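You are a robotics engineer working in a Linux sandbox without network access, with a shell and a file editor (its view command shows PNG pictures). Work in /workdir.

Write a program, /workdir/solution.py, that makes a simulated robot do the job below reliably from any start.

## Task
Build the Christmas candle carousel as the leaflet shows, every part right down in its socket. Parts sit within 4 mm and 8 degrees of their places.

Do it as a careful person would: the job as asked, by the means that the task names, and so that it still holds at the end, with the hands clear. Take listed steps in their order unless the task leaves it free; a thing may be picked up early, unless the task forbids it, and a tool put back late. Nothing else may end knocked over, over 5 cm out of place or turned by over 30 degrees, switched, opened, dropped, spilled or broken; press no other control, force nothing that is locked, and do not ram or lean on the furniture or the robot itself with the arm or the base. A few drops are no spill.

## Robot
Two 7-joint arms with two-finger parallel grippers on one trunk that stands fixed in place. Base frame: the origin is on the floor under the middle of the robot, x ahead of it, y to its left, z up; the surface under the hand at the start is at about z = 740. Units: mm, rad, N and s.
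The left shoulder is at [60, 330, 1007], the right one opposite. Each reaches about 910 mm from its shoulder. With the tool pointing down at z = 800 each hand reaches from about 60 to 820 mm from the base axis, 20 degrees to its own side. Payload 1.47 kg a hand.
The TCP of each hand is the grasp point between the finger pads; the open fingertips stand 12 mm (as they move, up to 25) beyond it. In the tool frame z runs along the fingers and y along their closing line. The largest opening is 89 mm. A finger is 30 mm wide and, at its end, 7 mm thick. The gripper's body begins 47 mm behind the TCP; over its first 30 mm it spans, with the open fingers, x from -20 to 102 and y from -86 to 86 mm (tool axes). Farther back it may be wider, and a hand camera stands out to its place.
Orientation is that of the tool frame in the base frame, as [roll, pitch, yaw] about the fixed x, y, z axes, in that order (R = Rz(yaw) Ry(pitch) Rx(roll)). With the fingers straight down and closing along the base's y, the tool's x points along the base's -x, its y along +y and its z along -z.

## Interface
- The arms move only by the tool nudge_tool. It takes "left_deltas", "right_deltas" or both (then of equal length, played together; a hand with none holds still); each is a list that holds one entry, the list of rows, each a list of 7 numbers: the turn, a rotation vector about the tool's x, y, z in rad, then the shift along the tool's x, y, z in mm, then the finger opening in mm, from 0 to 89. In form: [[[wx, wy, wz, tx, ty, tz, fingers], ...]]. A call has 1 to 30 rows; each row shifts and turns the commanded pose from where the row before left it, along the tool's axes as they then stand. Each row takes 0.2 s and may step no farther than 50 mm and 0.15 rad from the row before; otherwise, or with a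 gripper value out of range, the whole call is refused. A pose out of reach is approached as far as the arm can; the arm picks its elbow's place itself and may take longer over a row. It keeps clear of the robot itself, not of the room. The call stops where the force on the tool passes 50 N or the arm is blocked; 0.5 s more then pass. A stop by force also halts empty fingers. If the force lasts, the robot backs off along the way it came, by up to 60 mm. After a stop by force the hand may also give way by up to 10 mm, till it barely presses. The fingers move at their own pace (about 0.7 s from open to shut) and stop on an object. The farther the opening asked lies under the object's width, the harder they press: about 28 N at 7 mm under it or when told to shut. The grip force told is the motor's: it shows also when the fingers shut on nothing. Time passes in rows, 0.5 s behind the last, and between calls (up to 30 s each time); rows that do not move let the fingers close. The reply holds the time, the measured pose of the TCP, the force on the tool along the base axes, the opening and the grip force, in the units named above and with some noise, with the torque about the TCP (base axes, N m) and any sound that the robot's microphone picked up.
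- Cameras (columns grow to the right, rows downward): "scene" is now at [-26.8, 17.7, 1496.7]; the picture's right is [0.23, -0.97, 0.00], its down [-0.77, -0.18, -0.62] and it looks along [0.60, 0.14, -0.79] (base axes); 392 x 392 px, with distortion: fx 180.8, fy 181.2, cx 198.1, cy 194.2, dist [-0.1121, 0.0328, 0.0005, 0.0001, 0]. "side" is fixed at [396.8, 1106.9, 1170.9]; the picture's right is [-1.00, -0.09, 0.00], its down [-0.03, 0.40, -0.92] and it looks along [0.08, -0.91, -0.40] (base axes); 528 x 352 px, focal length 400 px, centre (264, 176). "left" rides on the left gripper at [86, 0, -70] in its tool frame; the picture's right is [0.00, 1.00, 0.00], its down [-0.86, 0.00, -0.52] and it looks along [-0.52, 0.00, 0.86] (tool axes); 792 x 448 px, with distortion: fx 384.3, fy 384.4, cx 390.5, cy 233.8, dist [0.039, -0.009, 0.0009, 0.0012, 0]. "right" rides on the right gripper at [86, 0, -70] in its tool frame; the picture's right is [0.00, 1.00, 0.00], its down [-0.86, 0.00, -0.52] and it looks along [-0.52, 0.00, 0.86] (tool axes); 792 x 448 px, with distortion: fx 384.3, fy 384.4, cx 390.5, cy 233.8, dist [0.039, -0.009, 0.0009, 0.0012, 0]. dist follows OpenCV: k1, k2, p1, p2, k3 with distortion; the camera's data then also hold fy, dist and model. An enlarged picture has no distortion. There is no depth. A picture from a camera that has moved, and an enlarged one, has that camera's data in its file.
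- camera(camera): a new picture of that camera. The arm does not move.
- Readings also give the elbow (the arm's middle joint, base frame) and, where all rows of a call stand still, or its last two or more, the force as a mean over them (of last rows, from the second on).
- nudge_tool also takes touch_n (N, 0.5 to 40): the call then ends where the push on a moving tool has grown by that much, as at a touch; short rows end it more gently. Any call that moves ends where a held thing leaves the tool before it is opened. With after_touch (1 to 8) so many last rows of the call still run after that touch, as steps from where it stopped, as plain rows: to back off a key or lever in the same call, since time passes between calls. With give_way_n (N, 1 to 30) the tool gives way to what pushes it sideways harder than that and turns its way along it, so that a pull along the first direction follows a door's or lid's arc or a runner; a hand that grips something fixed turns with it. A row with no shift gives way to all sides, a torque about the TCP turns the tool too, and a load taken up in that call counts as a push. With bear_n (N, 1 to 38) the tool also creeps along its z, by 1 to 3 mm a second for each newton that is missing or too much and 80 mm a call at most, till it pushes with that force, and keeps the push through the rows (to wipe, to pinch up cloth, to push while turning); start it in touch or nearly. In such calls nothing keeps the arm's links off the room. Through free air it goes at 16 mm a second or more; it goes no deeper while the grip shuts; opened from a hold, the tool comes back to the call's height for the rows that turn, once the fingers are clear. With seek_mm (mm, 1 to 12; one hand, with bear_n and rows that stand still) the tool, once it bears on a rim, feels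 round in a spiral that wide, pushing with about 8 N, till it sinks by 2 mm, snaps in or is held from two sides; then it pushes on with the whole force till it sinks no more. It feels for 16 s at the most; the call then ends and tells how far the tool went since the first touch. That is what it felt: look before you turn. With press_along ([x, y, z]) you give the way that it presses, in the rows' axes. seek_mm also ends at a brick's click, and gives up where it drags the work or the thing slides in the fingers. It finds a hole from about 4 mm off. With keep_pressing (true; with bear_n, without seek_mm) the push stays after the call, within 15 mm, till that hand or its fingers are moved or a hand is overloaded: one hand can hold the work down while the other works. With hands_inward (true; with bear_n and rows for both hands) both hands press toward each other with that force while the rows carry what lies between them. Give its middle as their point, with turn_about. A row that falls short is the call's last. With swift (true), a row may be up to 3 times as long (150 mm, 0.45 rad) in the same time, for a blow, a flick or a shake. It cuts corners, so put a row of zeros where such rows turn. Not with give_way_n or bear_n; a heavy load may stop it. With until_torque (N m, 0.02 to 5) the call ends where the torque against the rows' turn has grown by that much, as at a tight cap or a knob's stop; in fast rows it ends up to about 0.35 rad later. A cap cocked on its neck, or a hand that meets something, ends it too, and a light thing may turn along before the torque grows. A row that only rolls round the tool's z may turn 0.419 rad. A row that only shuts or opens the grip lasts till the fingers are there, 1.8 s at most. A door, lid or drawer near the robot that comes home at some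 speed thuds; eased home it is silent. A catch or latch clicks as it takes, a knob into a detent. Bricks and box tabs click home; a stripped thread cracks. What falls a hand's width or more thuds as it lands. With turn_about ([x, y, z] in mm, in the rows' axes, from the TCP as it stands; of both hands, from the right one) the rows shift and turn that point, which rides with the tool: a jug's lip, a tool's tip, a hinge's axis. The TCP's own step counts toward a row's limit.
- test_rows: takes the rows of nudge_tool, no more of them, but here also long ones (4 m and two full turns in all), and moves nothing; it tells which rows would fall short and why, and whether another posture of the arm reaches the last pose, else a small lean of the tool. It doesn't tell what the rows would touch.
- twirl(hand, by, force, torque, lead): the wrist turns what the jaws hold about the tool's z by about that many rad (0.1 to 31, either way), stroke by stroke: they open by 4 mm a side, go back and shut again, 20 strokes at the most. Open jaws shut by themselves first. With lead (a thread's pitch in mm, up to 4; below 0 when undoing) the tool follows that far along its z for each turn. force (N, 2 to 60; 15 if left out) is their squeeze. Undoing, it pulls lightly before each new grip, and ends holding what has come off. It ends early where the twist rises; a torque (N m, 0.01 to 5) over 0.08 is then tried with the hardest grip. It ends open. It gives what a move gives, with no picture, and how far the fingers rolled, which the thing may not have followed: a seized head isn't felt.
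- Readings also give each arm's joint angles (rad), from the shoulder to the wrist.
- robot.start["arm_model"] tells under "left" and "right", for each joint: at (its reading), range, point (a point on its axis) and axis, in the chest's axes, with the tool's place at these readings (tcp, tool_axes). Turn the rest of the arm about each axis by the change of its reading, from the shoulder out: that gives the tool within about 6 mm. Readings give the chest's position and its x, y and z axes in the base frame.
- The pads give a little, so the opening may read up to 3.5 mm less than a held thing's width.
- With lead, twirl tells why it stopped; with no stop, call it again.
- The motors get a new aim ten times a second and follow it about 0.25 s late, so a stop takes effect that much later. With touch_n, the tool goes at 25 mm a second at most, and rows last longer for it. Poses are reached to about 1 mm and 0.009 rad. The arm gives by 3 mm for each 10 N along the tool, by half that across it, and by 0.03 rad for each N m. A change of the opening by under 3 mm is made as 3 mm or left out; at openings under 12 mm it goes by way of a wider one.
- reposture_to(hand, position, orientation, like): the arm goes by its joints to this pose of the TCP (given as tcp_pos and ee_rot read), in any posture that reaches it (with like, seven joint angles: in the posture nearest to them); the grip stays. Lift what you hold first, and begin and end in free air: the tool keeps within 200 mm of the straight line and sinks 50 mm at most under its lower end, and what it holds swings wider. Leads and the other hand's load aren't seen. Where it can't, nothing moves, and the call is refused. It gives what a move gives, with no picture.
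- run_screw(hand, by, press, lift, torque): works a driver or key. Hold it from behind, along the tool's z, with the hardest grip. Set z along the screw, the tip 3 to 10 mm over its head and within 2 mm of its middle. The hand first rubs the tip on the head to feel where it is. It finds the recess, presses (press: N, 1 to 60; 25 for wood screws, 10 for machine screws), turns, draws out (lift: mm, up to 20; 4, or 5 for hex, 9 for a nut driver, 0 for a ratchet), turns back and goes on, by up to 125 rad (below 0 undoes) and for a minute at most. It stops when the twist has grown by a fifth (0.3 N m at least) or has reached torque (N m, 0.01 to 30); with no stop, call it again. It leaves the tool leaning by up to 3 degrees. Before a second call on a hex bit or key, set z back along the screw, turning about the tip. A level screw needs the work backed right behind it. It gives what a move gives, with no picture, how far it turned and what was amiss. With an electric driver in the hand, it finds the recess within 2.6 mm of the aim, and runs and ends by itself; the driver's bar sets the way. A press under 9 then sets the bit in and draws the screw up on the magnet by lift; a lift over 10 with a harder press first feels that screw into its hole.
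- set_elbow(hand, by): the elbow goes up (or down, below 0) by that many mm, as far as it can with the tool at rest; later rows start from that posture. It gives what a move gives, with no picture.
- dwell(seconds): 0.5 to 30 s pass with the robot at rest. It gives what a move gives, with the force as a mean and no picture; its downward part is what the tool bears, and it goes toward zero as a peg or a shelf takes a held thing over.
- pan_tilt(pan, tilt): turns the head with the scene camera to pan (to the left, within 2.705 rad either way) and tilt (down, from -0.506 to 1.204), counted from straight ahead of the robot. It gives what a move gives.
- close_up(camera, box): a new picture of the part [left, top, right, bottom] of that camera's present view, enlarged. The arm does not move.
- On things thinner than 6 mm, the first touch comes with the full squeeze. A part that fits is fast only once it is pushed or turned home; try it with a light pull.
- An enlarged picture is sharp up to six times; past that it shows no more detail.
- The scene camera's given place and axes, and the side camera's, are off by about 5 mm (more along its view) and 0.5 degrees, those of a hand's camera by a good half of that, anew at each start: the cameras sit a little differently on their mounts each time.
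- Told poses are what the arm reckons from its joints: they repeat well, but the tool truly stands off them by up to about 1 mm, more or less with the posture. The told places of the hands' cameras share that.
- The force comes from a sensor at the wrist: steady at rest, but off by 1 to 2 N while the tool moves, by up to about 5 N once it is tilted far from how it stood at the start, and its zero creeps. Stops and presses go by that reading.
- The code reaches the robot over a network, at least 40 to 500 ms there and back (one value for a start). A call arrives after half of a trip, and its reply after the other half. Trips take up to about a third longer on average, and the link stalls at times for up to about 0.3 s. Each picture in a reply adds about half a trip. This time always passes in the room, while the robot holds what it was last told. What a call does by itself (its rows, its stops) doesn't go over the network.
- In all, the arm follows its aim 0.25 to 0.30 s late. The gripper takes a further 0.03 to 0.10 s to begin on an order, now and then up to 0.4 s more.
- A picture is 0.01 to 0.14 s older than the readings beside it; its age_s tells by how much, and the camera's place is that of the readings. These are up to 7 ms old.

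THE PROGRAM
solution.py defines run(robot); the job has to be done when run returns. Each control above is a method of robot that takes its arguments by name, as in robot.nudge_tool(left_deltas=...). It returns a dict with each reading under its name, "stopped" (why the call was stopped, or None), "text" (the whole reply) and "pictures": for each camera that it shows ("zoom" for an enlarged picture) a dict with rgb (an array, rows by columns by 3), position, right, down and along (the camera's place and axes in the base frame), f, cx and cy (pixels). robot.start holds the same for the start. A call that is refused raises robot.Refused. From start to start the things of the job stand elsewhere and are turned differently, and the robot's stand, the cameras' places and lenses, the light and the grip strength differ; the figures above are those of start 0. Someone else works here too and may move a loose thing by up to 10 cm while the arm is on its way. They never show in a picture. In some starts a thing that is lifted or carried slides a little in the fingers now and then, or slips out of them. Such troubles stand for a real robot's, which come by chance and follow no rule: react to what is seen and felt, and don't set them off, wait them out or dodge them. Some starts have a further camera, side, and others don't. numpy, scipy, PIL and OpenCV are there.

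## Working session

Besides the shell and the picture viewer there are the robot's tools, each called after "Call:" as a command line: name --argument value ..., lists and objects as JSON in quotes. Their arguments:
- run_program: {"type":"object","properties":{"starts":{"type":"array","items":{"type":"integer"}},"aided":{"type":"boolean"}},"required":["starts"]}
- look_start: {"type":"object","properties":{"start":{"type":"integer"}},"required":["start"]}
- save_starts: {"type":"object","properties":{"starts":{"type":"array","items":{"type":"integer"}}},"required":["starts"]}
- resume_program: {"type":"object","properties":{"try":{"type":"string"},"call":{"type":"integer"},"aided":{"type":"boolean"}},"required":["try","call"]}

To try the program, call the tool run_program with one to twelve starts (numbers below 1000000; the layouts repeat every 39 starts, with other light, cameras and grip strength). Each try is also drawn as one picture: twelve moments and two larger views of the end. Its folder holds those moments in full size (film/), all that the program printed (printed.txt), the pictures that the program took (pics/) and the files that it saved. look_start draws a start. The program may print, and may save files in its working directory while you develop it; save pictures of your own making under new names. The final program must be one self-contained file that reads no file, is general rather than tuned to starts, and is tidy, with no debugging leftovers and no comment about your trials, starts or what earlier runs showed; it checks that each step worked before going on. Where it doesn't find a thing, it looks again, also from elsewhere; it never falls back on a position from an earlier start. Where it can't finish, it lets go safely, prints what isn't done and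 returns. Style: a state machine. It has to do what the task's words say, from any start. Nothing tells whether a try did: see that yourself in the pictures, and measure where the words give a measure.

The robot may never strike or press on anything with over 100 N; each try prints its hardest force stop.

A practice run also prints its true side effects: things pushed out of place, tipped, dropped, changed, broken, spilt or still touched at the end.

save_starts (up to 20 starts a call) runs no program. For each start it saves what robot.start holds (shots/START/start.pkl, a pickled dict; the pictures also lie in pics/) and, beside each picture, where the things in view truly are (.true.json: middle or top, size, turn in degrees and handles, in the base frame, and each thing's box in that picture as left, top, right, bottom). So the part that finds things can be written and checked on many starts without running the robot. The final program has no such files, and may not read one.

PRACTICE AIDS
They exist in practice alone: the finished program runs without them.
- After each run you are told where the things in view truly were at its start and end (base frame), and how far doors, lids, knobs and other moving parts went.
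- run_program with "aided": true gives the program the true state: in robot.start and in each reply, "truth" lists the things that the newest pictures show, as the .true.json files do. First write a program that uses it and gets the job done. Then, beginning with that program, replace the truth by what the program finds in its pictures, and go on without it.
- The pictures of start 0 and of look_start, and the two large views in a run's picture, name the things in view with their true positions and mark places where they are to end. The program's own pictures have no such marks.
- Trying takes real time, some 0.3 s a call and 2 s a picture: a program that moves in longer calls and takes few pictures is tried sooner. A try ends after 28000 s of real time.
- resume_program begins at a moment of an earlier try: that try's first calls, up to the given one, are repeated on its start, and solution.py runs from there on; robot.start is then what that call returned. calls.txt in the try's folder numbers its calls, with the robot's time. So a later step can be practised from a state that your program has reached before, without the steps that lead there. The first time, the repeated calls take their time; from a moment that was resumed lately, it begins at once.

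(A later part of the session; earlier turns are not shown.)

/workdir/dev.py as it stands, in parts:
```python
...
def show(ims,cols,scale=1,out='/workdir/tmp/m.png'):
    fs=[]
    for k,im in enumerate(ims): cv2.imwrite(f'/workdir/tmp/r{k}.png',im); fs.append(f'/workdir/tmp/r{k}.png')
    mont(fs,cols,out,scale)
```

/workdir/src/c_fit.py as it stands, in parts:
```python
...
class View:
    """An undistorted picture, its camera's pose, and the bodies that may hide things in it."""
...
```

```bash
cd /workdir && cat src/a_geom.py src/b_models.py
```

```text
import itertools

import cv2
import numpy as np
from scipy import ndimage, optimize
from scipy.spatial import cKDTree
from scipy.spatial.transform import Rotation

PI = np.pi
X, Y, Z = np.eye(3)


# ---------------------------------------------------------------- rigid motions

def rot(vector):
    return Rotation.from_rotvec(vector).as_matrix()


def rotvec(R):
    return Rotation.from_matrix(R).as_rotvec()


def frame(p=(0, 0, 0), R=None):
    T = np.eye(4)
    T[:3, 3] = p
    if R is not None:
        T[:3, :3] = R
    return T


def flat(x, y, z, yaw=0.0):
    return frame((x, y, z), rot(Z * yaw))


def inv(T):
    return frame(-T[:3, :3].T @ T[:3, 3], T[:3, :3].T)


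def apply(T, points):
    return np.asarray(points, float) @ T[:3, :3].T + T[:3, 3]


def shifted(T, by):
    return frame(T[:3, 3] + by, T[:3, :3])


def turned(T, vector, about):
    """T turned by a rotation vector about a point."""
    R = rot(vector)
    return frame(about + R @ (T[:3, 3] - about), R @ T[:3, :3])


def unit(v):
    return v / np.maximum(np.linalg.norm(v, axis=-1, keepdims=True), 1e-12)


def norm(v):
    return float(np.linalg.norm(v))


def heading(angle):
    return np.array([np.cos(angle), np.sin(angle), 0.0])


def bearing_of(v):
    return float(np.arctan2(v[1], v[0]))


def wrap(angle, period=2 * PI):
    return (angle + period / 2) % period - period / 2


def angle_between(a, b):
    return float(np.arctan2(norm(np.cross(a, b)), np.dot(a, b)))


def swing(a, b):
    """The shortest rotation vector that takes direction a to b."""
    return unit(np.cross(a, b)) * angle_between(a, b)


# ---------------------------------------------------------------- meshes

class Mesh:
    """Triangles with a material each, and the edges that can show in a picture."""

    def __init__(self, *pieces):
        starts = np.cumsum([0] + [len(p[0]) for p in pieces])
        self.V = np.vstack([p[0] for p in pieces])
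        self.F = np.vstack([p[1] + s for p, s in zip(pieces, starts)])
        self.material = np.concatenate([np.full(len(p[1]), p[2]) for p in pieces])
        a, b, c = (self.V[self.F[:, k]] for k in range(3))
        across = np.cross(b - a, c - a)
        self.area = np.linalg.norm(across, axis=1) / 2
        self.normal = unit(across)
        faces = {}
        for k, (i, j, m) in enumerate(self.F):
            if self.area[k] > 1e-6:
                for edge in ((i, j), (j, m), (m, i)):
                    faces.setdefault((min(edge), max(edge)), []).append(k)
        self.E = np.array(list(faces))
        self.sides = np.array([(f[0], f[-1]) for f in faces.values()])
        bend = np.sum(self.normal[self.sides[:, 0]] * self.normal[self.sides[:, 1]], 1)
        self.crease = (bend < 0.8) | (self.sides[:, 0] == self.sides[:, 1])
        self.middle = (self.V.min(0) + self.V.max(0)) / 2
        self.radius = np.linalg.norm(self.V - self.middle, axis=1).max()
        self.samples = {}

    def surface(self, spacing):
        """Points spread over the surface, with the face that each lies on."""
        if spacing not in self.samples:
            random = np.random.default_rng(0)
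            count = int(12 * self.area.sum() / spacing ** 2) + 1
            face = random.choice(len(self.F), count, p=self.area / self.area.sum())
            points = np.einsum('nk,nkd->nd', random.dirichlet([1, 1, 1], count), self.V[self.F[face]])
            _, keep = np.unique(np.round(points / spacing), axis=0, return_index=True)
            self.samples[spacing] = points[keep], face[keep]
        return self.samples[spacing]


def lathe(profile, material, at=(0, 0), n=32):
    """A solid of revolution; the profile (radius, z) runs outward along the bottom and then up."""
    a = np.arange(n) * 2 * PI / n
    grow = 2 / (1 + np.cos(PI / n))
    V = np.vstack([np.c_[at[0] + grow * r * np.cos(a), at[1] + grow * r * np.sin(a), np.full(n, z)]
                   for r, z in profile])
    i, j = np.arange(n), (np.arange(n) + 1) % n
    F = []
    for k in range(len(profile) - 1):
        low, high = k * n, k * n + n
        if profile[k][0] == 0:
            F.append(np.c_[np.full(n, low), high + j, high + i])
        elif profile[k + 1][0] == 0:
            F.append(np.c_[low + i, low + j, np.full(n, high)])
        else:
            F += [np.c_[low + i, low + j, high + j], np.c_[low + i, high + j, high + i]]
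    return V, np.vstack(F), material


def prism(outline, low, high, material, T=np.eye(4)):
    """An upright prism on a counter-clockwise outline that can be seen whole from its middle."""
    outline = np.asarray(outline, float)
    n = len(outline)
    ring = np.vstack([outline, outline.mean(0)])
    V = np.vstack([np.c_[ring, np.full(n + 1, low)], np.c_[ring, np.full(n + 1, high)]])
    i, j, m = np.arange(n), (np.arange(n) + 1) % n, np.full(n, n)
    up = n + 1
    F = np.vstack([np.c_[m, j, i], np.c_[i, j, j + up], np.c_[i, j + up, i + up], np.c_[m, i, j] + up])
    return apply(T, V), F, material


def block(xs, ys, zs, material, T=np.eye(4)):
    return prism([(xs[0], ys[0]), (xs[1], ys[0]), (xs[1], ys[1]), (xs[0], ys[1])], *zs, material, T)


def patch(outline, z, material, T=np.eye(4)):
    """A mark on a face that looks up, such as a stripe or the mouth of a hole."""
    n = len(outline)
    V = np.c_[np.asarray(outline, float), np.full(n, z)]
    return apply(T, V), np.c_[np.zeros(n - 2, int), np.arange(1, n - 1), np.arange(2, n)], material


def ring_of(radius, count, phase=0.0):
    return [radius * heading(phase + 2 * PI * k / count)[:2] for k in range(count)]


# ---------------------------------------------------------------- the parts (mm, in their own axes)

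TABLE, WOOD, RED, BROWN, BRASS, WHITE, FIR, DARK = range(8)

SOCKET_RADIUS, CUP_RADIUS, RING_RADIUS, HOLE_RADIUS = 69.0, 85.0, 31.0, 21.0
BLADE = frame((0, 0, 5.75), rot(X * np.radians(28)))
RACK_POSTS = [(x, 24.0) for x in (-69, -23, 23, 69)]
RACK_CANDLES = [(x, -24.0) for x in (-69, -23, 23, 69)]


def square(x, y, half):
    return [(x - half, y - half), (x + half, y - half), (x + half, y + half), (x - half, y + half)]


def base_mesh():
    socket = [(11, 20), (11, 32.7), (10, 33.7), (4.15, 33.7), (4.15, 21)]
    cup = [(13.5, 20), (13.5, 20.7), (9.9, 20.7), (9.9, 36), (8.25, 36), (7.6, 35), (7.6, 21)]
    return Mesh(lathe([(0, 0), (100, 0), (100, 16.8), (97, 20), (0, 20)], BROWN, n=64),
                lathe([(8, 20), (8, 42), (4.2, 42), (2.6, 40), (2.6, 21)], BRASS, n=24),
                *[lathe(socket, RED, at, n=24) for at in ring_of(SOCKET_RADIUS, 4, PI / 4)],
                *[lathe(cup, BRASS, at, n=24) for at in ring_of(CUP_RADIUS, 4)])


def turntable_mesh():
    ring = [(14.05, 30), (14.05, 36.4), (12.4, 36.4), (12.0, 35.6), (12.0, 30)]
    return Mesh(lathe([(0, 0), (1.7, 0), (2.4, 0.8), (2.4, 24)], BRASS, n=12),
                lathe([(0, 24), (48, 24), (48, 29.2), (47.2, 30), (0, 30)], WHITE, n=48),
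                lathe([(6.9, 30), (6.9, 58.5), (5, 60.7), (0, 60.7)], WOOD, n=24),
                lathe([(2.35, 60.7), (2.35, 184.2), (1.6, 185), (0, 185)], BRASS, n=16),
                *[lathe(ring, RED, at) for at in ring_of(RING_RADIUS, 3)])


def tree_mesh():
    crown = [(8.8, 10.3), (13.45, 13.2), (13.45, 17.1), (9.8, 25.5), (11.45, 26.3), (11.45, 30.3),
             (8, 39), (9, 41.3), (9, 43.7), (0.75, 59), (0, 59)]
    return Mesh(lathe([(0, 0), (11.1, 0), (11.1, 8.3), (8.8, 10.3)], WOOD, n=24), lathe(crown, FIR, n=24))


def post_mesh():
    half = [(0, 0), (2.8, 0), (4, 1.2), (4, 12), (8, 12), (8, 20), (5.5, 24.2), (7.85, 29), (5.9, 34.5),
            (6.95, 50), (7.35, 67)]
    return Mesh(lathe(half + [(r, 134 - z) for r, z in half[-2::-1]], WOOD, n=20))


def cross_mesh():
    def boss(hole, radius, at=(0, 0)):
        return lathe([(hole, 12), (hole, 0), (radius, 0), (radius, 12), (hole, 12)], RED, at, n=24)

    arms = [block((11, 60), (-8, 8), (0.1, 11.9), RED, flat(0, 0, 0, PI / 4 + k * PI / 2)) for k in range(4)]
    return Mesh(boss(2.8, 15), *arms, *[boss(4.35, 12.5, at) for at in ring_of(SOCKET_RADIUS, 4, PI / 4)])


def candle_mesh():
    return Mesh(lathe([(0, 0), (6, 0), (6.9, 1), (6.9, 66.9), (4, 70), (0, 70)], RED, n=20),
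                lathe([(0.6, 70), (0.6, 77), (0, 77)], WHITE, n=6))


def hub_mesh():
    holes = [patch(square(HOLE_RADIUS, 0, 3.12), 20.02, DARK, flat(0, 0, 0, k * PI / 3)) for k in range(6)]
    return Mesh(lathe([(0, 0), (28, 0), (28, 20), (0, 20)], WOOD, n=48), *holes)


def vane_mesh():
    half = [(30, 11.05), (84.4, 22), (91.4, 21.1), (96.7, 17.3), (99.45, 12.4), (100.15, 7.5)]
    return Mesh(block((-3.03, 3.03), (-3.03, 3.03), (-13.5, 0), WOOD),
                block((-3.65, 33.8), (-3.95, 3.95), (0, 11.65), WOOD),
                prism([(x, -y) for x, y in half] + half[::-1], -0.95, 0.95, WOOD, BLADE),
                patch([(80.1, -17), (87.1, -18), (87.1, 18), (80.1, 17)], 0.98, RED, BLADE))


def fingertip(gap):
    """How far the fingertips stand beyond the TCP at this opening."""
    return float(np.sqrt(54.9 ** 2 - (gap / 2 - 9) ** 2)) - 29.9
```

```bash
cd /workdir && cat src/c_fit.py src/d_arm.py
```

```text
# ---------------------------------------------------------------- pictures and edge fitting

class View:
    """An undistorted picture, its camera's pose, and the bodies that may hide things in it."""

    def __init__(self, picture, T, screens=()):
        self.rgb = np.ascontiguousarray(picture['rgb'])
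        self.f = picture['f']
        self.centre = np.array([picture['cx'], picture['cy']]) - 0.5
        self.size = np.array(self.rgb.shape[1::-1])
        self.T = T
        self.screens = list(screens)
        self.blurs = {}

    def pixels(self, seen):
        return self.f * seen[..., :2] / np.maximum(seen[..., 2:], 1.0) + self.centre

    def project(self, points):
        return self.pixels(apply(inv(self.T), points))

    def inside(self, uv, border=0):
        return np.all((uv >= border) & (uv <= self.size - 1 - border), axis=-1)

    def on_level(self, uv, z):
        """Where the rays of these pixels meet the level z."""
        xy = (np.asarray(uv, float) - self.centre) / self.f
        ray = np.concatenate([xy, np.ones_like(xy[..., :1])], -1) @ self.T[:3, :3].T
        return self.T[:3, 3] + ray * (z - self.T[2, 3]) / np.minimum(ray[..., 2:], -0.02)

    def scale_at(self, point):
        """Pixels to the millimetre."""
        return self.f / max(apply(inv(self.T), point)[2], 20.0)

    def sample(self, uv, blur):
        if blur not in self.blurs:
            smooth = cv2.GaussianBlur(self.rgb.astype(np.float32), (0, 0), blur)
            self.blurs[blur] = np.sqrt(smooth / (smooth.mean() + 1) + 0.05)
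        return np.stack([ndimage.map_coordinates(self.blurs[blur][..., k], [uv[..., 1], uv[..., 0]],
                                                 order=1, mode='nearest') for k in range(3)], -1)

    def hidden(self, seen, bodies):
        """Which of these points, in camera axes, lie behind one of the bodies (mesh, pose)."""
        out = np.zeros(len(seen), bool)
        ray = seen[:, :2] / seen[:, 2:]
        for mesh, pose in bodies if len(seen) else ():
            T = inv(self.T) @ pose
            corners = apply(T, mesh.V)[mesh.F]
            normal = mesh.normal @ T[:3, :3].T
            level = np.sum(normal * corners[:, 0], 1)
            front = (level < 0) & (corners[..., 2].min(1) > 5)
            corners, normal, level = corners[front], normal[front], level[front]
            shape = corners[..., :2] / corners[..., 2:]
            low, high = shape.min(1), shape.max(1)
            i, k = np.nonzero((ray[:, None, 0] >= low[:, 0]) & (ray[:, None, 0] <= high[:, 0])
                              & (ray[:, None, 1] >= low[:, 1]) & (ray[:, None, 1] <= high[:, 1]))
            d = shape[k] - ray[i, None]
            e = np.roll(d, -1, axis=1)
            within = np.all(d[..., 0] * e[..., 1] - d[..., 1] * e[..., 0] <= 0, axis=1)
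            toward = np.sum(normal[k] * seen[i], 1)
            before = (toward - level[k] < -0.25)
            out[i[within & before]] = True
        return out


def contour(view, mesh, pose, others=(), count=500):
    """Visible points of the mesh's outline and creases: edge, place along it, point and direction."""
    T = inv(view.T) @ pose
    eye = inv(T)[:3, 3]
    front = np.sum(mesh.normal * (eye - mesh.V[mesh.F[:, 0]]), 1) > 0
    one, two = front[mesh.sides[:, 0]], front[mesh.sides[:, 1]]
    edges = np.nonzero((one != two) | (mesh.crease & one))[0]
    ends = view.pixels(apply(T, mesh.V[mesh.E[edges]]))
    length = np.minimum(np.linalg.norm(ends[:, 1] - ends[:, 0], axis=1), 3000) + 1e-9
    run = np.cumsum(length)
    marks = np.arange(1.0, run[-1], max(run[-1] / (2 * count), 3.0))
    k = np.searchsorted(run, marks)
    edge, along = edges[k], 1 - (run[k] - marks) / length[k]
    a, b = mesh.V[mesh.E[edge, 0]], mesh.V[mesh.E[edge, 1]]
    points = a + (b - a) * along[:, None]
    seen = apply(T, points)
    keep = np.nonzero((seen[:, 2] > 20) & view.inside(view.pixels(seen), 4))[0]
    keep = keep[~view.hidden(seen[keep], [(mesh, pose), *others, *view.screens])]
    return edge[keep], along[keep], points[keep], unit(b - a)[keep]


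def edge_normals(view, pose, points, directions):
    uv = view.project(apply(pose, points))
    tangent = unit(view.project(apply(pose, points + 0.1 * directions)) - uv)
    return uv, np.c_[-tangent[:, 1], tangent[:, 0]]


def find_edges(view, uv, normal, reach):
    """The offset of the likeliest picture edge along each normal, and how clear it is (0 to 1)."""
    pitch = max(0.5, reach / 14)
    blur = 1.0 if reach < 8 else 1.6
    offsets = np.arange(-np.ceil(reach / pitch) - 2, np.ceil(reach / pitch) + 2.5) * pitch
    tangent = np.c_[normal[:, 1], -normal[:, 0]]
    line = uv[:, None] + offsets[:, None] * normal[:, None]
    colour = sum(view.sample(line + side * tangent[:, None], blur) for side in (-1.5, 0, 1.5)) / 3
    slope = np.linalg.norm(colour[:, 2:] - colour[:, :-2], axis=2) / (2 * pitch)
    left, mid, right = slope[:, :-2], slope[:, 1:-1], slope[:, 2:]
    offsets = offsets[2:-2]
    merit = np.where((mid >= left) & (mid > right), np.sqrt(mid), 0) / (1 + 2 * (offsets / reach) ** 2)
    rows, best = np.arange(len(uv)), merit.argmax(1)
    a, b, c = left[rows, best], mid[rows, best], right[rows, best]
    found = offsets[best] + pitch * np.clip((a - c) / np.minimum(2 * (a - 2 * b + c), -1e-9), -0.5, 0.5)
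    clear = np.clip((b - 0.006) / 0.02, 0, 1) * (merit[rows, best] > 0)
    return found, clear


class Fit:
    """A fitted pose, the share of the outline that was found, and how well the pose is determined."""

    def __init__(self, pose, share, points, information):
        self.pose, self.share, self.points, self.information = pose, share, points, information


def fit_pose(mesh, pose, views, spread, reach=3.0, others=(), pivot=None, expected=None):
    """Moves the pose until the mesh's edges lie on the pictures' edges.

    spread holds how far the pose may lie from the expected one: three turns (rad) and three
    shifts (mm) of the pivot along the base axes. reach (mm) is how far edges are sought at first.
    """
    pivot = mesh.middle if pivot is None else pivot
    expected = pose if expected is None else expected
    prior = np.diag(1 / np.asarray(spread, float) ** 2)
    share, total, information = 0.0, 0, prior
    for width in (reach, reach * 0.7, reach * 0.45, reach * 0.25, reach * 0.12, 0, 0):
        matches = []
        for view in views:
            _, _, points, directions = contour(view, mesh, pose, others)
            if len(points):
                uv, normal = edge_normals(view, pose, points, directions)
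                pixels = max(width * view.scale_at(apply(pose, pivot)), 2.5)
                found, clear = find_edges(view, uv, normal, pixels)
                matches.append((view, points, normal, uv + found[:, None] * normal, clear, pixels))
        if not matches:
            return Fit(pose, 0.0, 0, prior)
        for _ in range(4):
            centre = apply(pose, pivot)
            information = prior.copy()
            pull = prior @ np.r_[rotvec(expected[:3, :3] @ pose[:3, :3].T), apply(expected, pivot) - centre]
            good = total = 0
            for view, points, normal, target, clear, pixels in matches:
                world = apply(pose, points)
                seen = apply(inv(view.T), world)
                miss = np.sum(normal * (target - view.pixels(seen)), 1)
                depth = seen[:, 2:]
                slope = np.c_[normal, -np.sum(normal * seen[:, :2] / depth, 1)] * view.f / depth
                slope = slope @ view.T[:3, :3].T
                J = np.c_[np.cross(world - centre, slope), slope]
                scale = pixels / 3.5
                weight = clear / (1 + (miss / scale) ** 2) ** 2 / (2 * scale) ** 2
                information += J.T @ (J * weight[:, None])
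                pull += J.T @ (miss * weight)
                good += np.sum((clear > 0.1) & (np.abs(miss) < 1.3))
                total += len(miss)
            step = np.linalg.solve(information, pull)
            pose = shifted(turned(pose, step[:3], centre), step[3:])
            share = good / total
    return Fit(pose, share, total, information)


def slide_to_edges(view, mesh, pose, spread, reach, others=()):
    """Shifts the pose by up to reach mm across the picture, to where its outline meets most edges."""
    _, _, points, directions = contour(view, mesh, pose, others, count=200)
    if len(points) < 10:
        return pose
    uv, normal = edge_normals(view, pose, points, directions)
    centre = apply(pose, points).mean(0)
    pixels = reach * view.scale_at(centre)
    pitch = max(1.0, pixels / 16)
    smooth = cv2.GaussianBlur(view.rgb.astype(np.float32), (0, 0), max(1.0, 0.6 * pitch))
    smooth = np.sqrt(smooth / (smooth.mean() + 1) + 0.05)
    gy, gx = np.gradient(smooth, axis=(0, 1))
    steps = np.arange(-np.ceil(pixels / pitch), np.ceil(pixels / pitch) + 1) * pitch
    grid = np.array(list(itertools.product(steps, steps)))
    u, v = np.moveaxis(np.clip(np.round(uv + grid[:, None]).astype(int), 0, view.size - 1), -1, 0)
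    across = np.linalg.norm(gx[v, u] * normal[:, :1] + gy[v, u] * normal[:, 1:], axis=-1)
    along = np.linalg.norm(gx[v, u] * normal[:, 1:] - gy[v, u] * normal[:, :1], axis=-1)
    score = np.clip(across - along, 0, 0.05 / max(1.0, 0.6 * pitch)).mean(1)
    best = grid[np.argmax(score * (1 - 0.1 * np.sum(grid ** 2, 1) / pixels ** 2))]
    J = (view.project(centre + np.eye(3)) - view.project(centre)).T
    cover = np.diag(np.asarray(spread[3:], float) ** 2)
    return shifted(pose, cover @ J.T @ np.linalg.solve(J @ cover @ J.T + 0.25 * np.eye(2), best))


# ---------------------------------------------------------------- the arms

class Trouble(Exception):
    """A step did not go as planned."""


class Kinematics:
    """Forward and inverse kinematics of one arm, for many poses at once."""

    def __init__(self, model, chest):
        self.at = np.array(model['at'])
        self.limits = np.array(model['range'])
        self.points = apply(chest, model['point'])
        self.axes = unit(np.array(model['axis']) @ chest[:3, :3].T)
        self.tool = chest @ frame(model['tcp'], Rotation.from_matrix(np.transpose(model['tool_axes'])).as_matrix())
        self.shoulder = self.points[1]

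    def forward(self, q):
        """Tool rotation and position, and each joint's point and axis."""
        R, p = np.tile(np.eye(3), (len(q), 1, 1)), np.zeros((len(q), 3))
        points, axes = [], []
        for k, (point, axis) in enumerate(zip(self.points, self.axes)):
            points.append(R @ point + p)
            axes.append(R @ axis)
            K = np.cross(np.eye(3), axis)
            a = (q[:, k] - self.at[k])[:, None, None]
            R = R @ (np.eye(3) + np.sin(a) * K + (1 - np.cos(a)) * (K @ K))
            p = points[-1] - R @ point
        return R @ self.tool[:3, :3], R @ self.tool[:3, 3] + p, np.stack(points, 1), np.stack(axes, 1)

    def seed(self, poses):
        """An elbow-up posture near each pose."""
        z = poses[:, :3, 2]
        out = poses[:, :3, 3] - 247 * z - self.shoulder
        azimuth = np.arctan2(out[:, 1], out[:, 0])
        q = np.tile([0, 0.4, 0, 1.6, 0, 1.2, 0], (len(poses), 1))
        q[:, 0] = azimuth * self.axes[0, 2]
        q[:, 5] -= 0.7 * (z[:, 0] * np.cos(azimuth) + z[:, 1] * np.sin(azimuth))
        R, _, _, axes = self.forward(q)
        x, wanted = R[:, :, 0], poses[:, :3, 0]
        q[:, 6] = np.arctan2(np.sum(np.cross(x, wanted) * axes[:, 6], 1), np.sum(x * wanted, 1))
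        return q

    def solve(self, poses, start=None, rounds=22):
        """Joint angles for the poses, and for each whether it is reached with room to spare."""
        poses = np.asarray(poses)
        q = self.seed(poses) if start is None else np.array(start, float)
        low, high = self.limits[:, 0] + 0.1, self.limits[:, 1] - 0.1
        low[3] = 0.56
        for k in range(rounds + 1):
            R, p, points, axes = self.forward(q)
            miss = np.c_[(poses[:, :3, 3] - p) / 300, rotvec(poses[:, :3, :3] @ R.transpose(0, 2, 1))]
            if k == rounds:
                break
            J = np.concatenate([np.cross(axes, p[:, None] - points) / 300, axes], 2).transpose(0, 2, 1)
            back = J.transpose(0, 2, 1) @ np.linalg.inv(J @ J.transpose(0, 2, 1) + 0.001 * np.eye(6))
            ease = -q * [0, 0, 0.5, 0, 0.1, 0, 0] * (k < rounds - 5)
            step = ease + (back @ (miss - (J @ ease[..., None])[..., 0])[..., None])[..., 0]
            q = np.clip(q + step / np.maximum(1, np.abs(step).max(1, keepdims=True) / 0.4), low, high)
        return q, np.linalg.norm(miss, axis=1) < 0.004


class Arm:
    """One arm with its gripper and camera."""

    def __init__(self, robot, side, readings):
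        self.robot, self.side, self.readings = robot, side, readings
        start = robot.start
        chest = frame(start['chest position'], np.transpose(start['chest axes']))
        self.kinematics = Kinematics(start['arm_model'][side], chest)
        self.lens = start['pictures'][side]
        self.told_mount = inv(self.pose) @ camera_pose(self.lens)
        self.correction = np.eye(4)
        self.aim = self.pose
        self.opening = float(self.reading('finger_gap'))

    def reading(self, name):
        return self.readings[f'{self.side}_{name}']

    @property
    def pose(self):
        return frame(self.reading('tcp_pos'), Rotation.from_euler('xyz', self.reading('ee_rot')).as_matrix())

    @property
    def joints(self):
        return np.array(self.reading('joint angles'))

    @property
    def force(self):
        return np.array(self.reading('force'))

    @property
    def gap(self):
        return self.reading('finger_gap')

    @property
    def mount(self):
        return self.told_mount @ self.correction

    def take(self, reply):
        self.readings.update(reply)
        return reply['stopped']

    def off(self, pose):
        """How far the tool stands from a pose, in mm and rad."""
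        error = inv(self.pose) @ pose
        return norm(error[:3, 3]), norm(rotvec(error[:3, :3]))

    def move(self, *poses, step=40.0, turn=0.12, opening=None, still=0, **options):
        """Goes through the poses on straight lines. Returns why it was stopped, or None."""
        if opening is not None:
            self.opening = float(np.clip(opening, 0, 89))
        rows = []
        for pose in poses:
            way = pose[:3, 3] - self.aim[:3, 3]
            twist = rotvec(self.aim[:3, :3].T @ pose[:3, :3])
            n = max(1, int(np.ceil(max(norm(way) / step, norm(twist) / turn))))
            for k in range(n):
                R = self.aim[:3, :3] @ rot(twist * k / n)
                rows.append([*(twist / n), *(R.T @ way / n), self.opening])
            self.aim = pose
        rows += [[0, 0, 0, 0, 0, 0, self.opening]] * still
        stopped = None
        while rows and not stopped:
            chunk, rows = np.array(rows[:30], float).tolist(), rows[30:]
            stopped = self.take(self.robot.nudge_tool(**{self.side + '_deltas': [chunk]}, **options))
        distance, angle = self.off(self.aim)
        if stopped or distance > 2.5 or angle > 0.03:
            self.aim = self.pose
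        return stopped

    def grip(self, opening, still=2):
        return self.move(opening=opening, still=still)

    def reposture(self, pose, joints):
        self.take(self.robot.reposture_to(hand=self.side, position=pose[:3, 3].tolist(),
                                          orientation=Rotation.from_matrix(pose[:3, :3]).as_euler('xyz').tolist(),
                                          like=[float(a) for a in joints]))
        self.aim = pose if self.off(pose)[0] < 2.5 else self.pose

    def rest(self):
        self.take(self.robot.dwell(seconds=0.5))

    def photo(self, points=None, border=12):
        """A picture from the hand camera, enlarged on these points."""
        height, width = self.lens['rgb'].shape[:2]
        low, high = np.zeros(2), np.array([width, height], float)
        if points is not None:
            seen = apply(inv(self.pose @ self.mount), points)
            uv = self.lens['f'] * seen[:, :2] / np.maximum(seen[:, 2:], 20) + [self.lens['cx'], self.lens['cy']]
            a, b = np.clip(uv.min(0) - border, low, high), np.clip(uv.max(0) + border, low, high)
            half = high / 2 * max(((b - a) / high).max(), 0.18)
            middle = np.clip((a + b) / 2, half, high - half)
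            low, high = middle - half, middle + half
        picture = self.robot.close_up(camera=self.side, box=[int(round(c)) for c in (*low, *high)])['pictures']['zoom']
        return View(picture, camera_pose(picture) @ self.correction)


def camera_pose(picture):
    axes = np.transpose([picture['right'], picture['down'], picture['along']])
    return frame(picture['position'], Rotation.from_matrix(axes).as_matrix())


def tool_axes(azimuth, lean=0.0, roll=0.0):
    """Fingers down with the camera toward the azimuth, then leaning so that they point that way."""
    return rot(Z * azimuth) @ rot(-Y * lean) @ rot(X * roll) @ np.diag([1.0, -1.0, -1.0])
```

```bash
cd /workdir && cat dev.py pm.py x2.py build.py mont.py; ls runs runs/010_start0
```

```text
import glob,pickle,json,sys,os
for _f in sorted(glob.glob('/workdir/src/*.py')):
    if os.path.basename(_f)[0] in os.environ.get('SRC','abcdefghijklmnopqrstuvwxyz'):
        exec(compile(open(_f).read(),_f,'exec'))
from mont import mont
np.set_printoptions(precision=2,suppress=True,linewidth=200)
def camT(c):
    R=np.array([c['right'],c['down'],c['along']],float).T; u,_,v=np.linalg.svd(R)
    return frame(c['position'],u@v)
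def toolT(st,h): return frame(st[h+'_tcp_pos'],Rotation.from_euler('xyz',st[h+'_ee_rot']).as_matrix())
def overlay(view,bodies,scale=1,found=True):
    im=cv2.resize(view.rgb[...,::-1],None,fx=scale,fy=scale,interpolation=cv2.INTER_CUBIC)
    for k,(m,T) in enumerate(bodies):
        _,_,p,d=contour(view,m,T,[b for j,b in enumerate(bodies) if j!=k],count=700)
        if not len(p): continue
        uv=view.project(apply(T,p))
        for u in uv: 
            x,y=np.round((u+.5)*scale-.5).astype(int); im[y,x]=(255,255,0)
    return im
def show(ims,cols,scale=1,out='/workdir/tmp/m.png'):
    fs=[]
    for k,im in enumerate(ims): cv2.imwrite(f'/workdir/tmp/r{k}.png',im); fs.append(f'/workdir/tmp/r{k}.png')
    mont(fs,cols,out,scale)
from dev import *
def base(p):
    P=[lathe([(0,0),(100,0),(100,p['h']-p['ch']),(100-p['cr'],p['h']),(0,p['h'])],0,n=64)]
    P.append(lathe([(8,p['h']),(8,42),(p['b1'],42),(p['b2'],42-p['b3']),(p['b2'],25)],1,n=24))
    for a in ring_of(p['sr'],4,PI/4):
        P.append(lathe([(p['so'],p['h']),(p['so'],p['sh']-p['sc']),(p['so']-p['sc'],p['sh']),(p['s1'],p['sh']),(p['s2'],p['sh']-p['s3']),(p['s2'],20)],2,a,n=24))
    for a in ring_of(p['kr'],4):
        P.append(lathe([(p['kf'],p['h']),(p['kf'],p['h']+p['kt']),(p['ko'],p['h']+p['kt']),(p['ko'],p['kh']),(p['k1'],p['kh']),(p['k2'],p['kh']-p['k3']),(p['k2'],20)],1,a,n=24))
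    return Mesh(*P)
base0=dict(h=18,ch=3,cr=3,b1=4,b2=2.7,b3=1.3,sr=70,so=11.5,sh=32,sc=1.5,s1=5.3,s2=4.3,s3=1,kr=86,kf=13.5,kt=1,ko=10,kh=35,k1=8.5,k2=7.5,k3=1)
def parfit(make,p,views,poses,spread,fixed=(),iters=5,reach=(2.5,1.5,1,.6,.4,.3),others=(),each=True):
    """views: list; poses: list of pose per view (each refit w/ prior) """
    p=dict(p); keys=[k for k in p if k not in fixed]; p0=dict(p); poses=list(poses); exp=list(poses)
    for it,rc in enumerate(reach):
        m=make(p); dV=[(make({**p,k:p[k]+0.01}).V-m.V)/0.01 for k in keys]
        nb=len(views) if each else 1
        n=len(keys)+6*nb; rows=[]
        for j,v in enumerate(views):
            T=poses[j]; e,t,pts,d=contour(v,m,T,others,count=900)
            uv,nn=edge_normals(v,T,pts,d); px=max(rc*v.scale_at(apply(T,m.middle)),2.5)
            f,c=find_edges(v,uv,nn,px)
            w=apply(T,pts); s=apply(inv(v.T),w); sl=np.c_[nn,-np.sum(nn*s[:,:2]/s[:,2:],1)]*v.f/s[:,2:]@v.T[:3,:3].T
            J=np.zeros((len(e),n)); o=len(keys)+6*(j if each else 0)
            J[:,o:o+6]=np.c_[np.cross(w-apply(T,m.middle),sl),sl]
            for k,D in enumerate(dV): J[:,k]=np.sum(sl*((D[m.E[e,0]]*(1-t[:,None])+D[m.E[e,1]]*t[:,None])@T[:3,:3].T),1)
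            rows.append((J,f,c,np.full(len(f),px/3.5)))
        J,f,c,sc=[np.concatenate(x) for x in zip(*rows)]
        pr=np.r_[np.full(len(keys),1/1.0**2),np.tile(1/np.array(spread)**2,nb)]
        x0=np.r_[[p0[k]-p[k] for k in keys],np.concatenate([np.r_[rotvec(exp[j][:3,:3]@poses[j][:3,:3].T),apply(exp[j],m.middle)-apply(poses[j],m.middle)] for j in range(nb)])]
        x=np.zeros(n)
        for _ in range(8):
            r=f-J@x; w=c/(1+(r/sc)**2)**2/(2*sc)**2; H=J.T@(J*w[:,None])+np.diag(pr); x=np.linalg.solve(H,J.T@(f*w)+pr*x0)
        for k,key in enumerate(keys): p[key]+=x[k]
        for j in range(len(views)):
            o=len(keys)+6*(j if each else 0); poses[j]=shifted(turned(poses[j],x[o:o+3],apply(poses[j],m.middle)),x[o+3:o+6])
    sd=np.sqrt(np.diag(np.linalg.inv(H)))
    print(' '.join(f'{k}={p[k]:.2f}({sd[i]:.2f})' for i,k in enumerate(keys)),'| inl',np.mean((np.abs(r)<1.3)&(c>.1)).round(2),'med',np.median(np.abs(r[c>.5])).round(2))
    return p,poses
L=pickle.load(open('runs/008_start0/log.pkl','rb'))
import pickle
SURVEY={'left':[(430,470,0,90),(720,450,0,90),(560,480,100,80),(580,170,-90,90),(560,170,0,70)],
        'right':[(430,-330,0,90),(740,-300,0,90),(560,-380,-100,80),(600,-60,90,90),(560,-60,0,70)]}
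def run(robot):
    rd=dict(robot.start); arms={s:Arm(robot,s,rd) for s in ('left','right')}; log=[]
    def go(a,T):
        q,ok=a.kinematics.solve([T]); q0=a.joints; n=int(np.abs(q[0]-q0).max()/0.25)+2
        R,p,_,_=a.kinematics.forward(np.linspace(q0,q[0],n)[1:-1])
        st=a.move(*[frame(pp,RR) for pp,RR in zip(p,R)],T,opening=14,step=48,turn=0.145)
        if st or not ok[0] or a.off(T)[0]>2: print('BAD',a.side,st,ok,a.off(T),a.joints)
        log.append(('q',a.side,q[0],a.joints))
    def park(a): go(a,frame([330,420 if a.side=='left' else -420,1130],tool_axes(0)))
    for a in arms.values():
        a.move(shifted(a.pose,Z*max(0,1080-a.pose[2,3]))); park(a)
    for s,a in arms.items():
        for x,y,az,pitch in SURVEY[s]:
            R=tool_axes(np.radians(az),np.radians(pitch-58.8)); go(a,frame(np.array([x,y,1180])-R@a.mount[:3,3],R))
            v=a.photo(); log.append(('v',s,v.rgb,v.f,v.centre,v.T,a.pose,a.gap))
        park(a)
    pickle.dump(log,open('log.pkl','wb'))
import glob,sys,os
letters=sys.argv[1]; extra=sys.argv[2:]
s=''.join(open(f).read() for f in sorted(glob.glob('src/*.py')) if letters=='all' or os.path.basename(f)[0] in letters)
for e in extra: s+='\n\n'+open(e).read()
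open('solution.py','w').write(s); compile(s,'solution.py','exec'); print(len(s.splitlines()),'lines')
import sys, cv2, numpy as np
def mont(files, cols, out, scale=1.0):
    ims=[cv2.imread(f) for f in files]
    ims=[i for i in ims if i is not None]
    h=max(i.shape[0] for i in ims); w=max(i.shape[1] for i in ims)
    rows=(len(ims)+cols-1)//cols
    M=np.zeros((rows*h,cols*w,3),np.uint8)
    for k,i in enumerate(ims):
        r,c=divmod(k,cols); M[r*h:r*h+i.shape[0], c*w:c*w+i.shape[1]]=i
    if scale!=1: M=cv2.resize(M,None,fx=scale,fy=scale,interpolation=cv2.INTER_AREA if scale<1 else cv2.INTER_CUBIC)
    cv2.imwrite(out,M)
if __name__=='__main__':
    mont(sys.argv[4:],int(sys.argv[1]),sys.argv[3],float(sys.argv[2]))
runs:
003_start0
004_start0
005_start0
006_start0
007_start0
008_start0
009_start0
010_start0
010_start14
010_start15
010_start17
010_start19
010_start2
010_start20
010_start31
010_start35
010_start37
010_start8
010_start9

runs/010_start0:
calls.txt
film
film.png
log.pkl
pics
printed.txt
solution.py
```

View /workdir/start0/pics/000_scene.png

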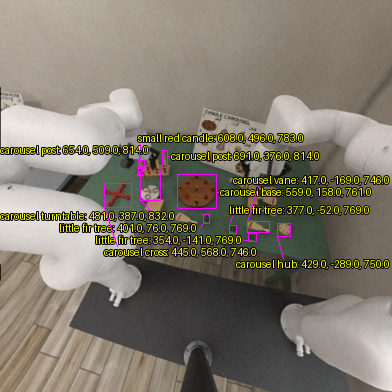

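```bash
cd /workdir && cat > sv.py <<'E'
from dev import *
STARTS=[0,2,8,9,14,15,17,19,20,31,35,37]
def survey(s,run='010'):
    out=[]
    for e in pickle.load(open(f'/workdir/runs/{run}_start{s}/log.pkl','rb')):
        if e[0]=='v':
            _,side,rgb,f,c,T,tp,gap=e
            v=View(dict(rgb=rgb,f=f,cx=c[0]+.5,cy=c[1]+.5),T); v.side=side; v.tool=tp; v.gap=gap; out.append(v)
    return out
def truth(s):
    t={}
    for f in sorted(glob.glob(f'/workdir/shots/{s}/pics/*.true.json')):
        for o in json.load(open(f)) if isinstance(json.load(open(f)),list) else json.load(open(f)).get('things',[]):
            t[json.dumps({k:v for k,v in o.items() if k not in('box',)},sort_keys=True)]=o
    return list(t.values())
if __name__=='__main__':
    V=survey(int(sys.argv[1])); show([v.rgb[...,::-1] for v in V],3,0.75)
E
python sv.py 0; head -c 1500 shots/0/pics/000_scene.true.json
```

```text
{"time_s": 0.0, "things": [{"name": "carousel base", "centre": [559.0, 158.0, 761.0], "size": [200.0, 200.0, 42.0], "yaw": -78.0, "tilt": 0, "foot_top_z": [740.0, 782.0], "box": [177, 174, 216, 208]}, {"name": "carousel post", "centre": [654.0, 509.0, 814.0], "size": [16.0, 16.0, 134.0], "yaw": -74.0, "tilt": 0, "foot_top_z": [747.0, 881.0], "box": [139, 160, 144, 168]}, {"name": "small red candle", "centre": [608.0, 496.0, 783.0], "size": [14.0, 14.0, 77.0], "yaw": -74.0, "tilt": 0, "foot_top_z": [745.0, 822.0], "box": [138, 165, 142, 175]}, {"name": "carousel post", "centre": [666.0, 464.0, 814.0], "size": [16.0, 16.0, 134.0], "yaw": -74.0, "tilt": 0, "foot_top_z": [747.0, 881.0]}, {"name": "small red candle", "centre": [620.0, 452.0, 783.0], "size": [14.0, 14.0, 77.0], "yaw": -74.0, "tilt": 0, "foot_top_z": [745.0, 822.0]}, {"name": "carousel post", "centre": [678.0, 420.0, 814.0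], "size": [16.0, 16.0, 134.0], "yaw": -74.0, "tilt": 0, "foot_top_z": [747.0, 881.0]}, {"name": "small red candle", "centre": [632.0, 407.0, 783.0], "size": [14.0, 14.0, 77.0], "yaw": -74.0, "tilt": 0, "foot_top_z": [745.0, 822.0]}, {"name": "carousel post", "centre": [691.0, 376.0, 814.0], "size": [16.0, 16.0, 134.0], "yaw": -74.0, "tilt": 0, "foot_top_z": [747.0, 881.0], "box": [162, 150, 167, 167]}, {"name": "small red candle", "centre": [645.0, 363.0, 783.0], "size": [14.0, 14.0, 77.0], "yaw": -74.0, "tilt": 0, "foot_top_z": [745.0, 822.0]}, {"name": "carousel turntable", "centre": [481.0, 387
```

View /workdir/tmp/m.png

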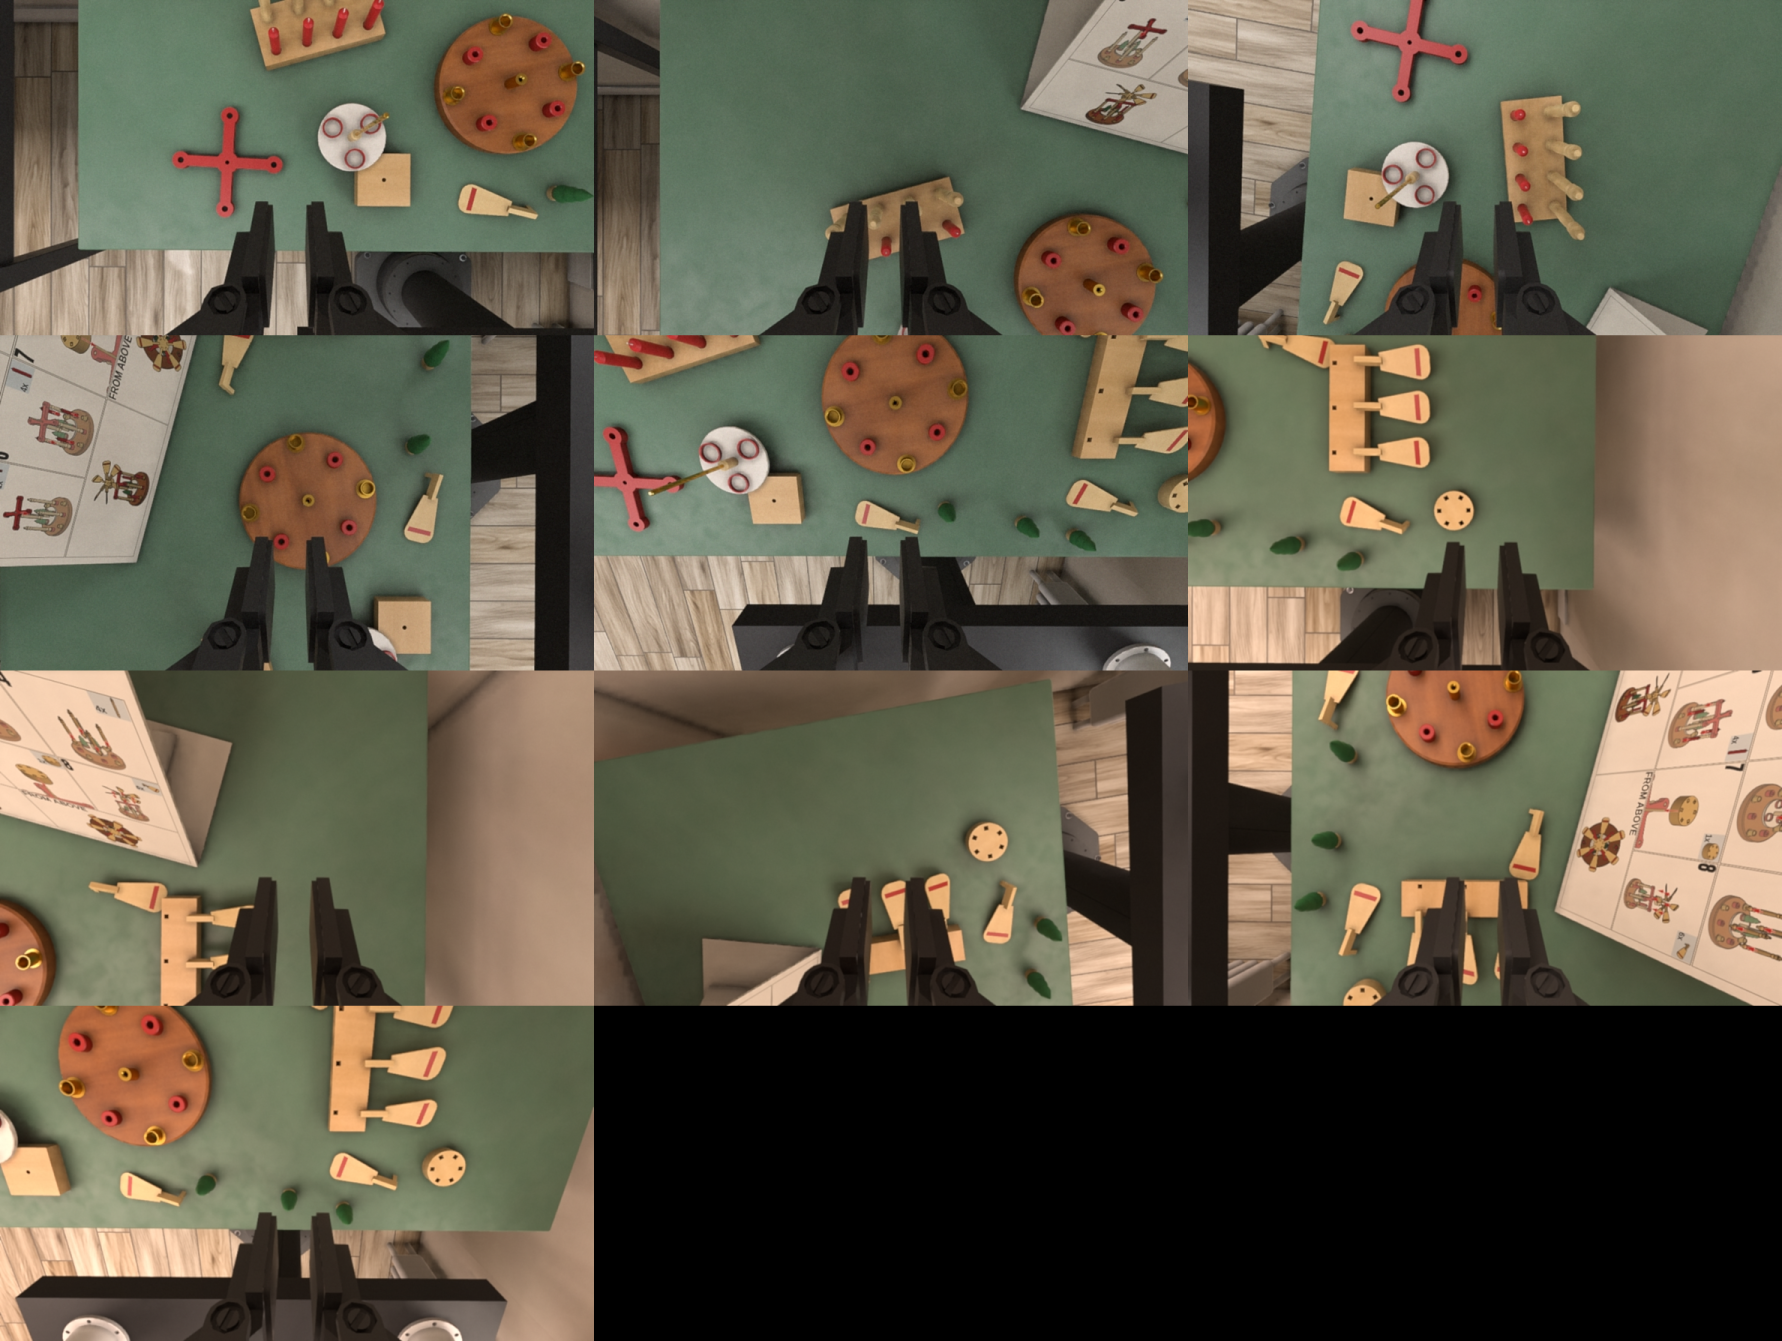

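```bash
cd /workdir && cat > t5.py <<'E'
from sv import *
ims=[]
for s in STARTS:
    V=survey(s); ims+=[V[4].rgb[...,::-1],V[9].rgb[...,::-1]]
show(ims,4,0.56)
E
python t5.py
```

```text
(no output)
```

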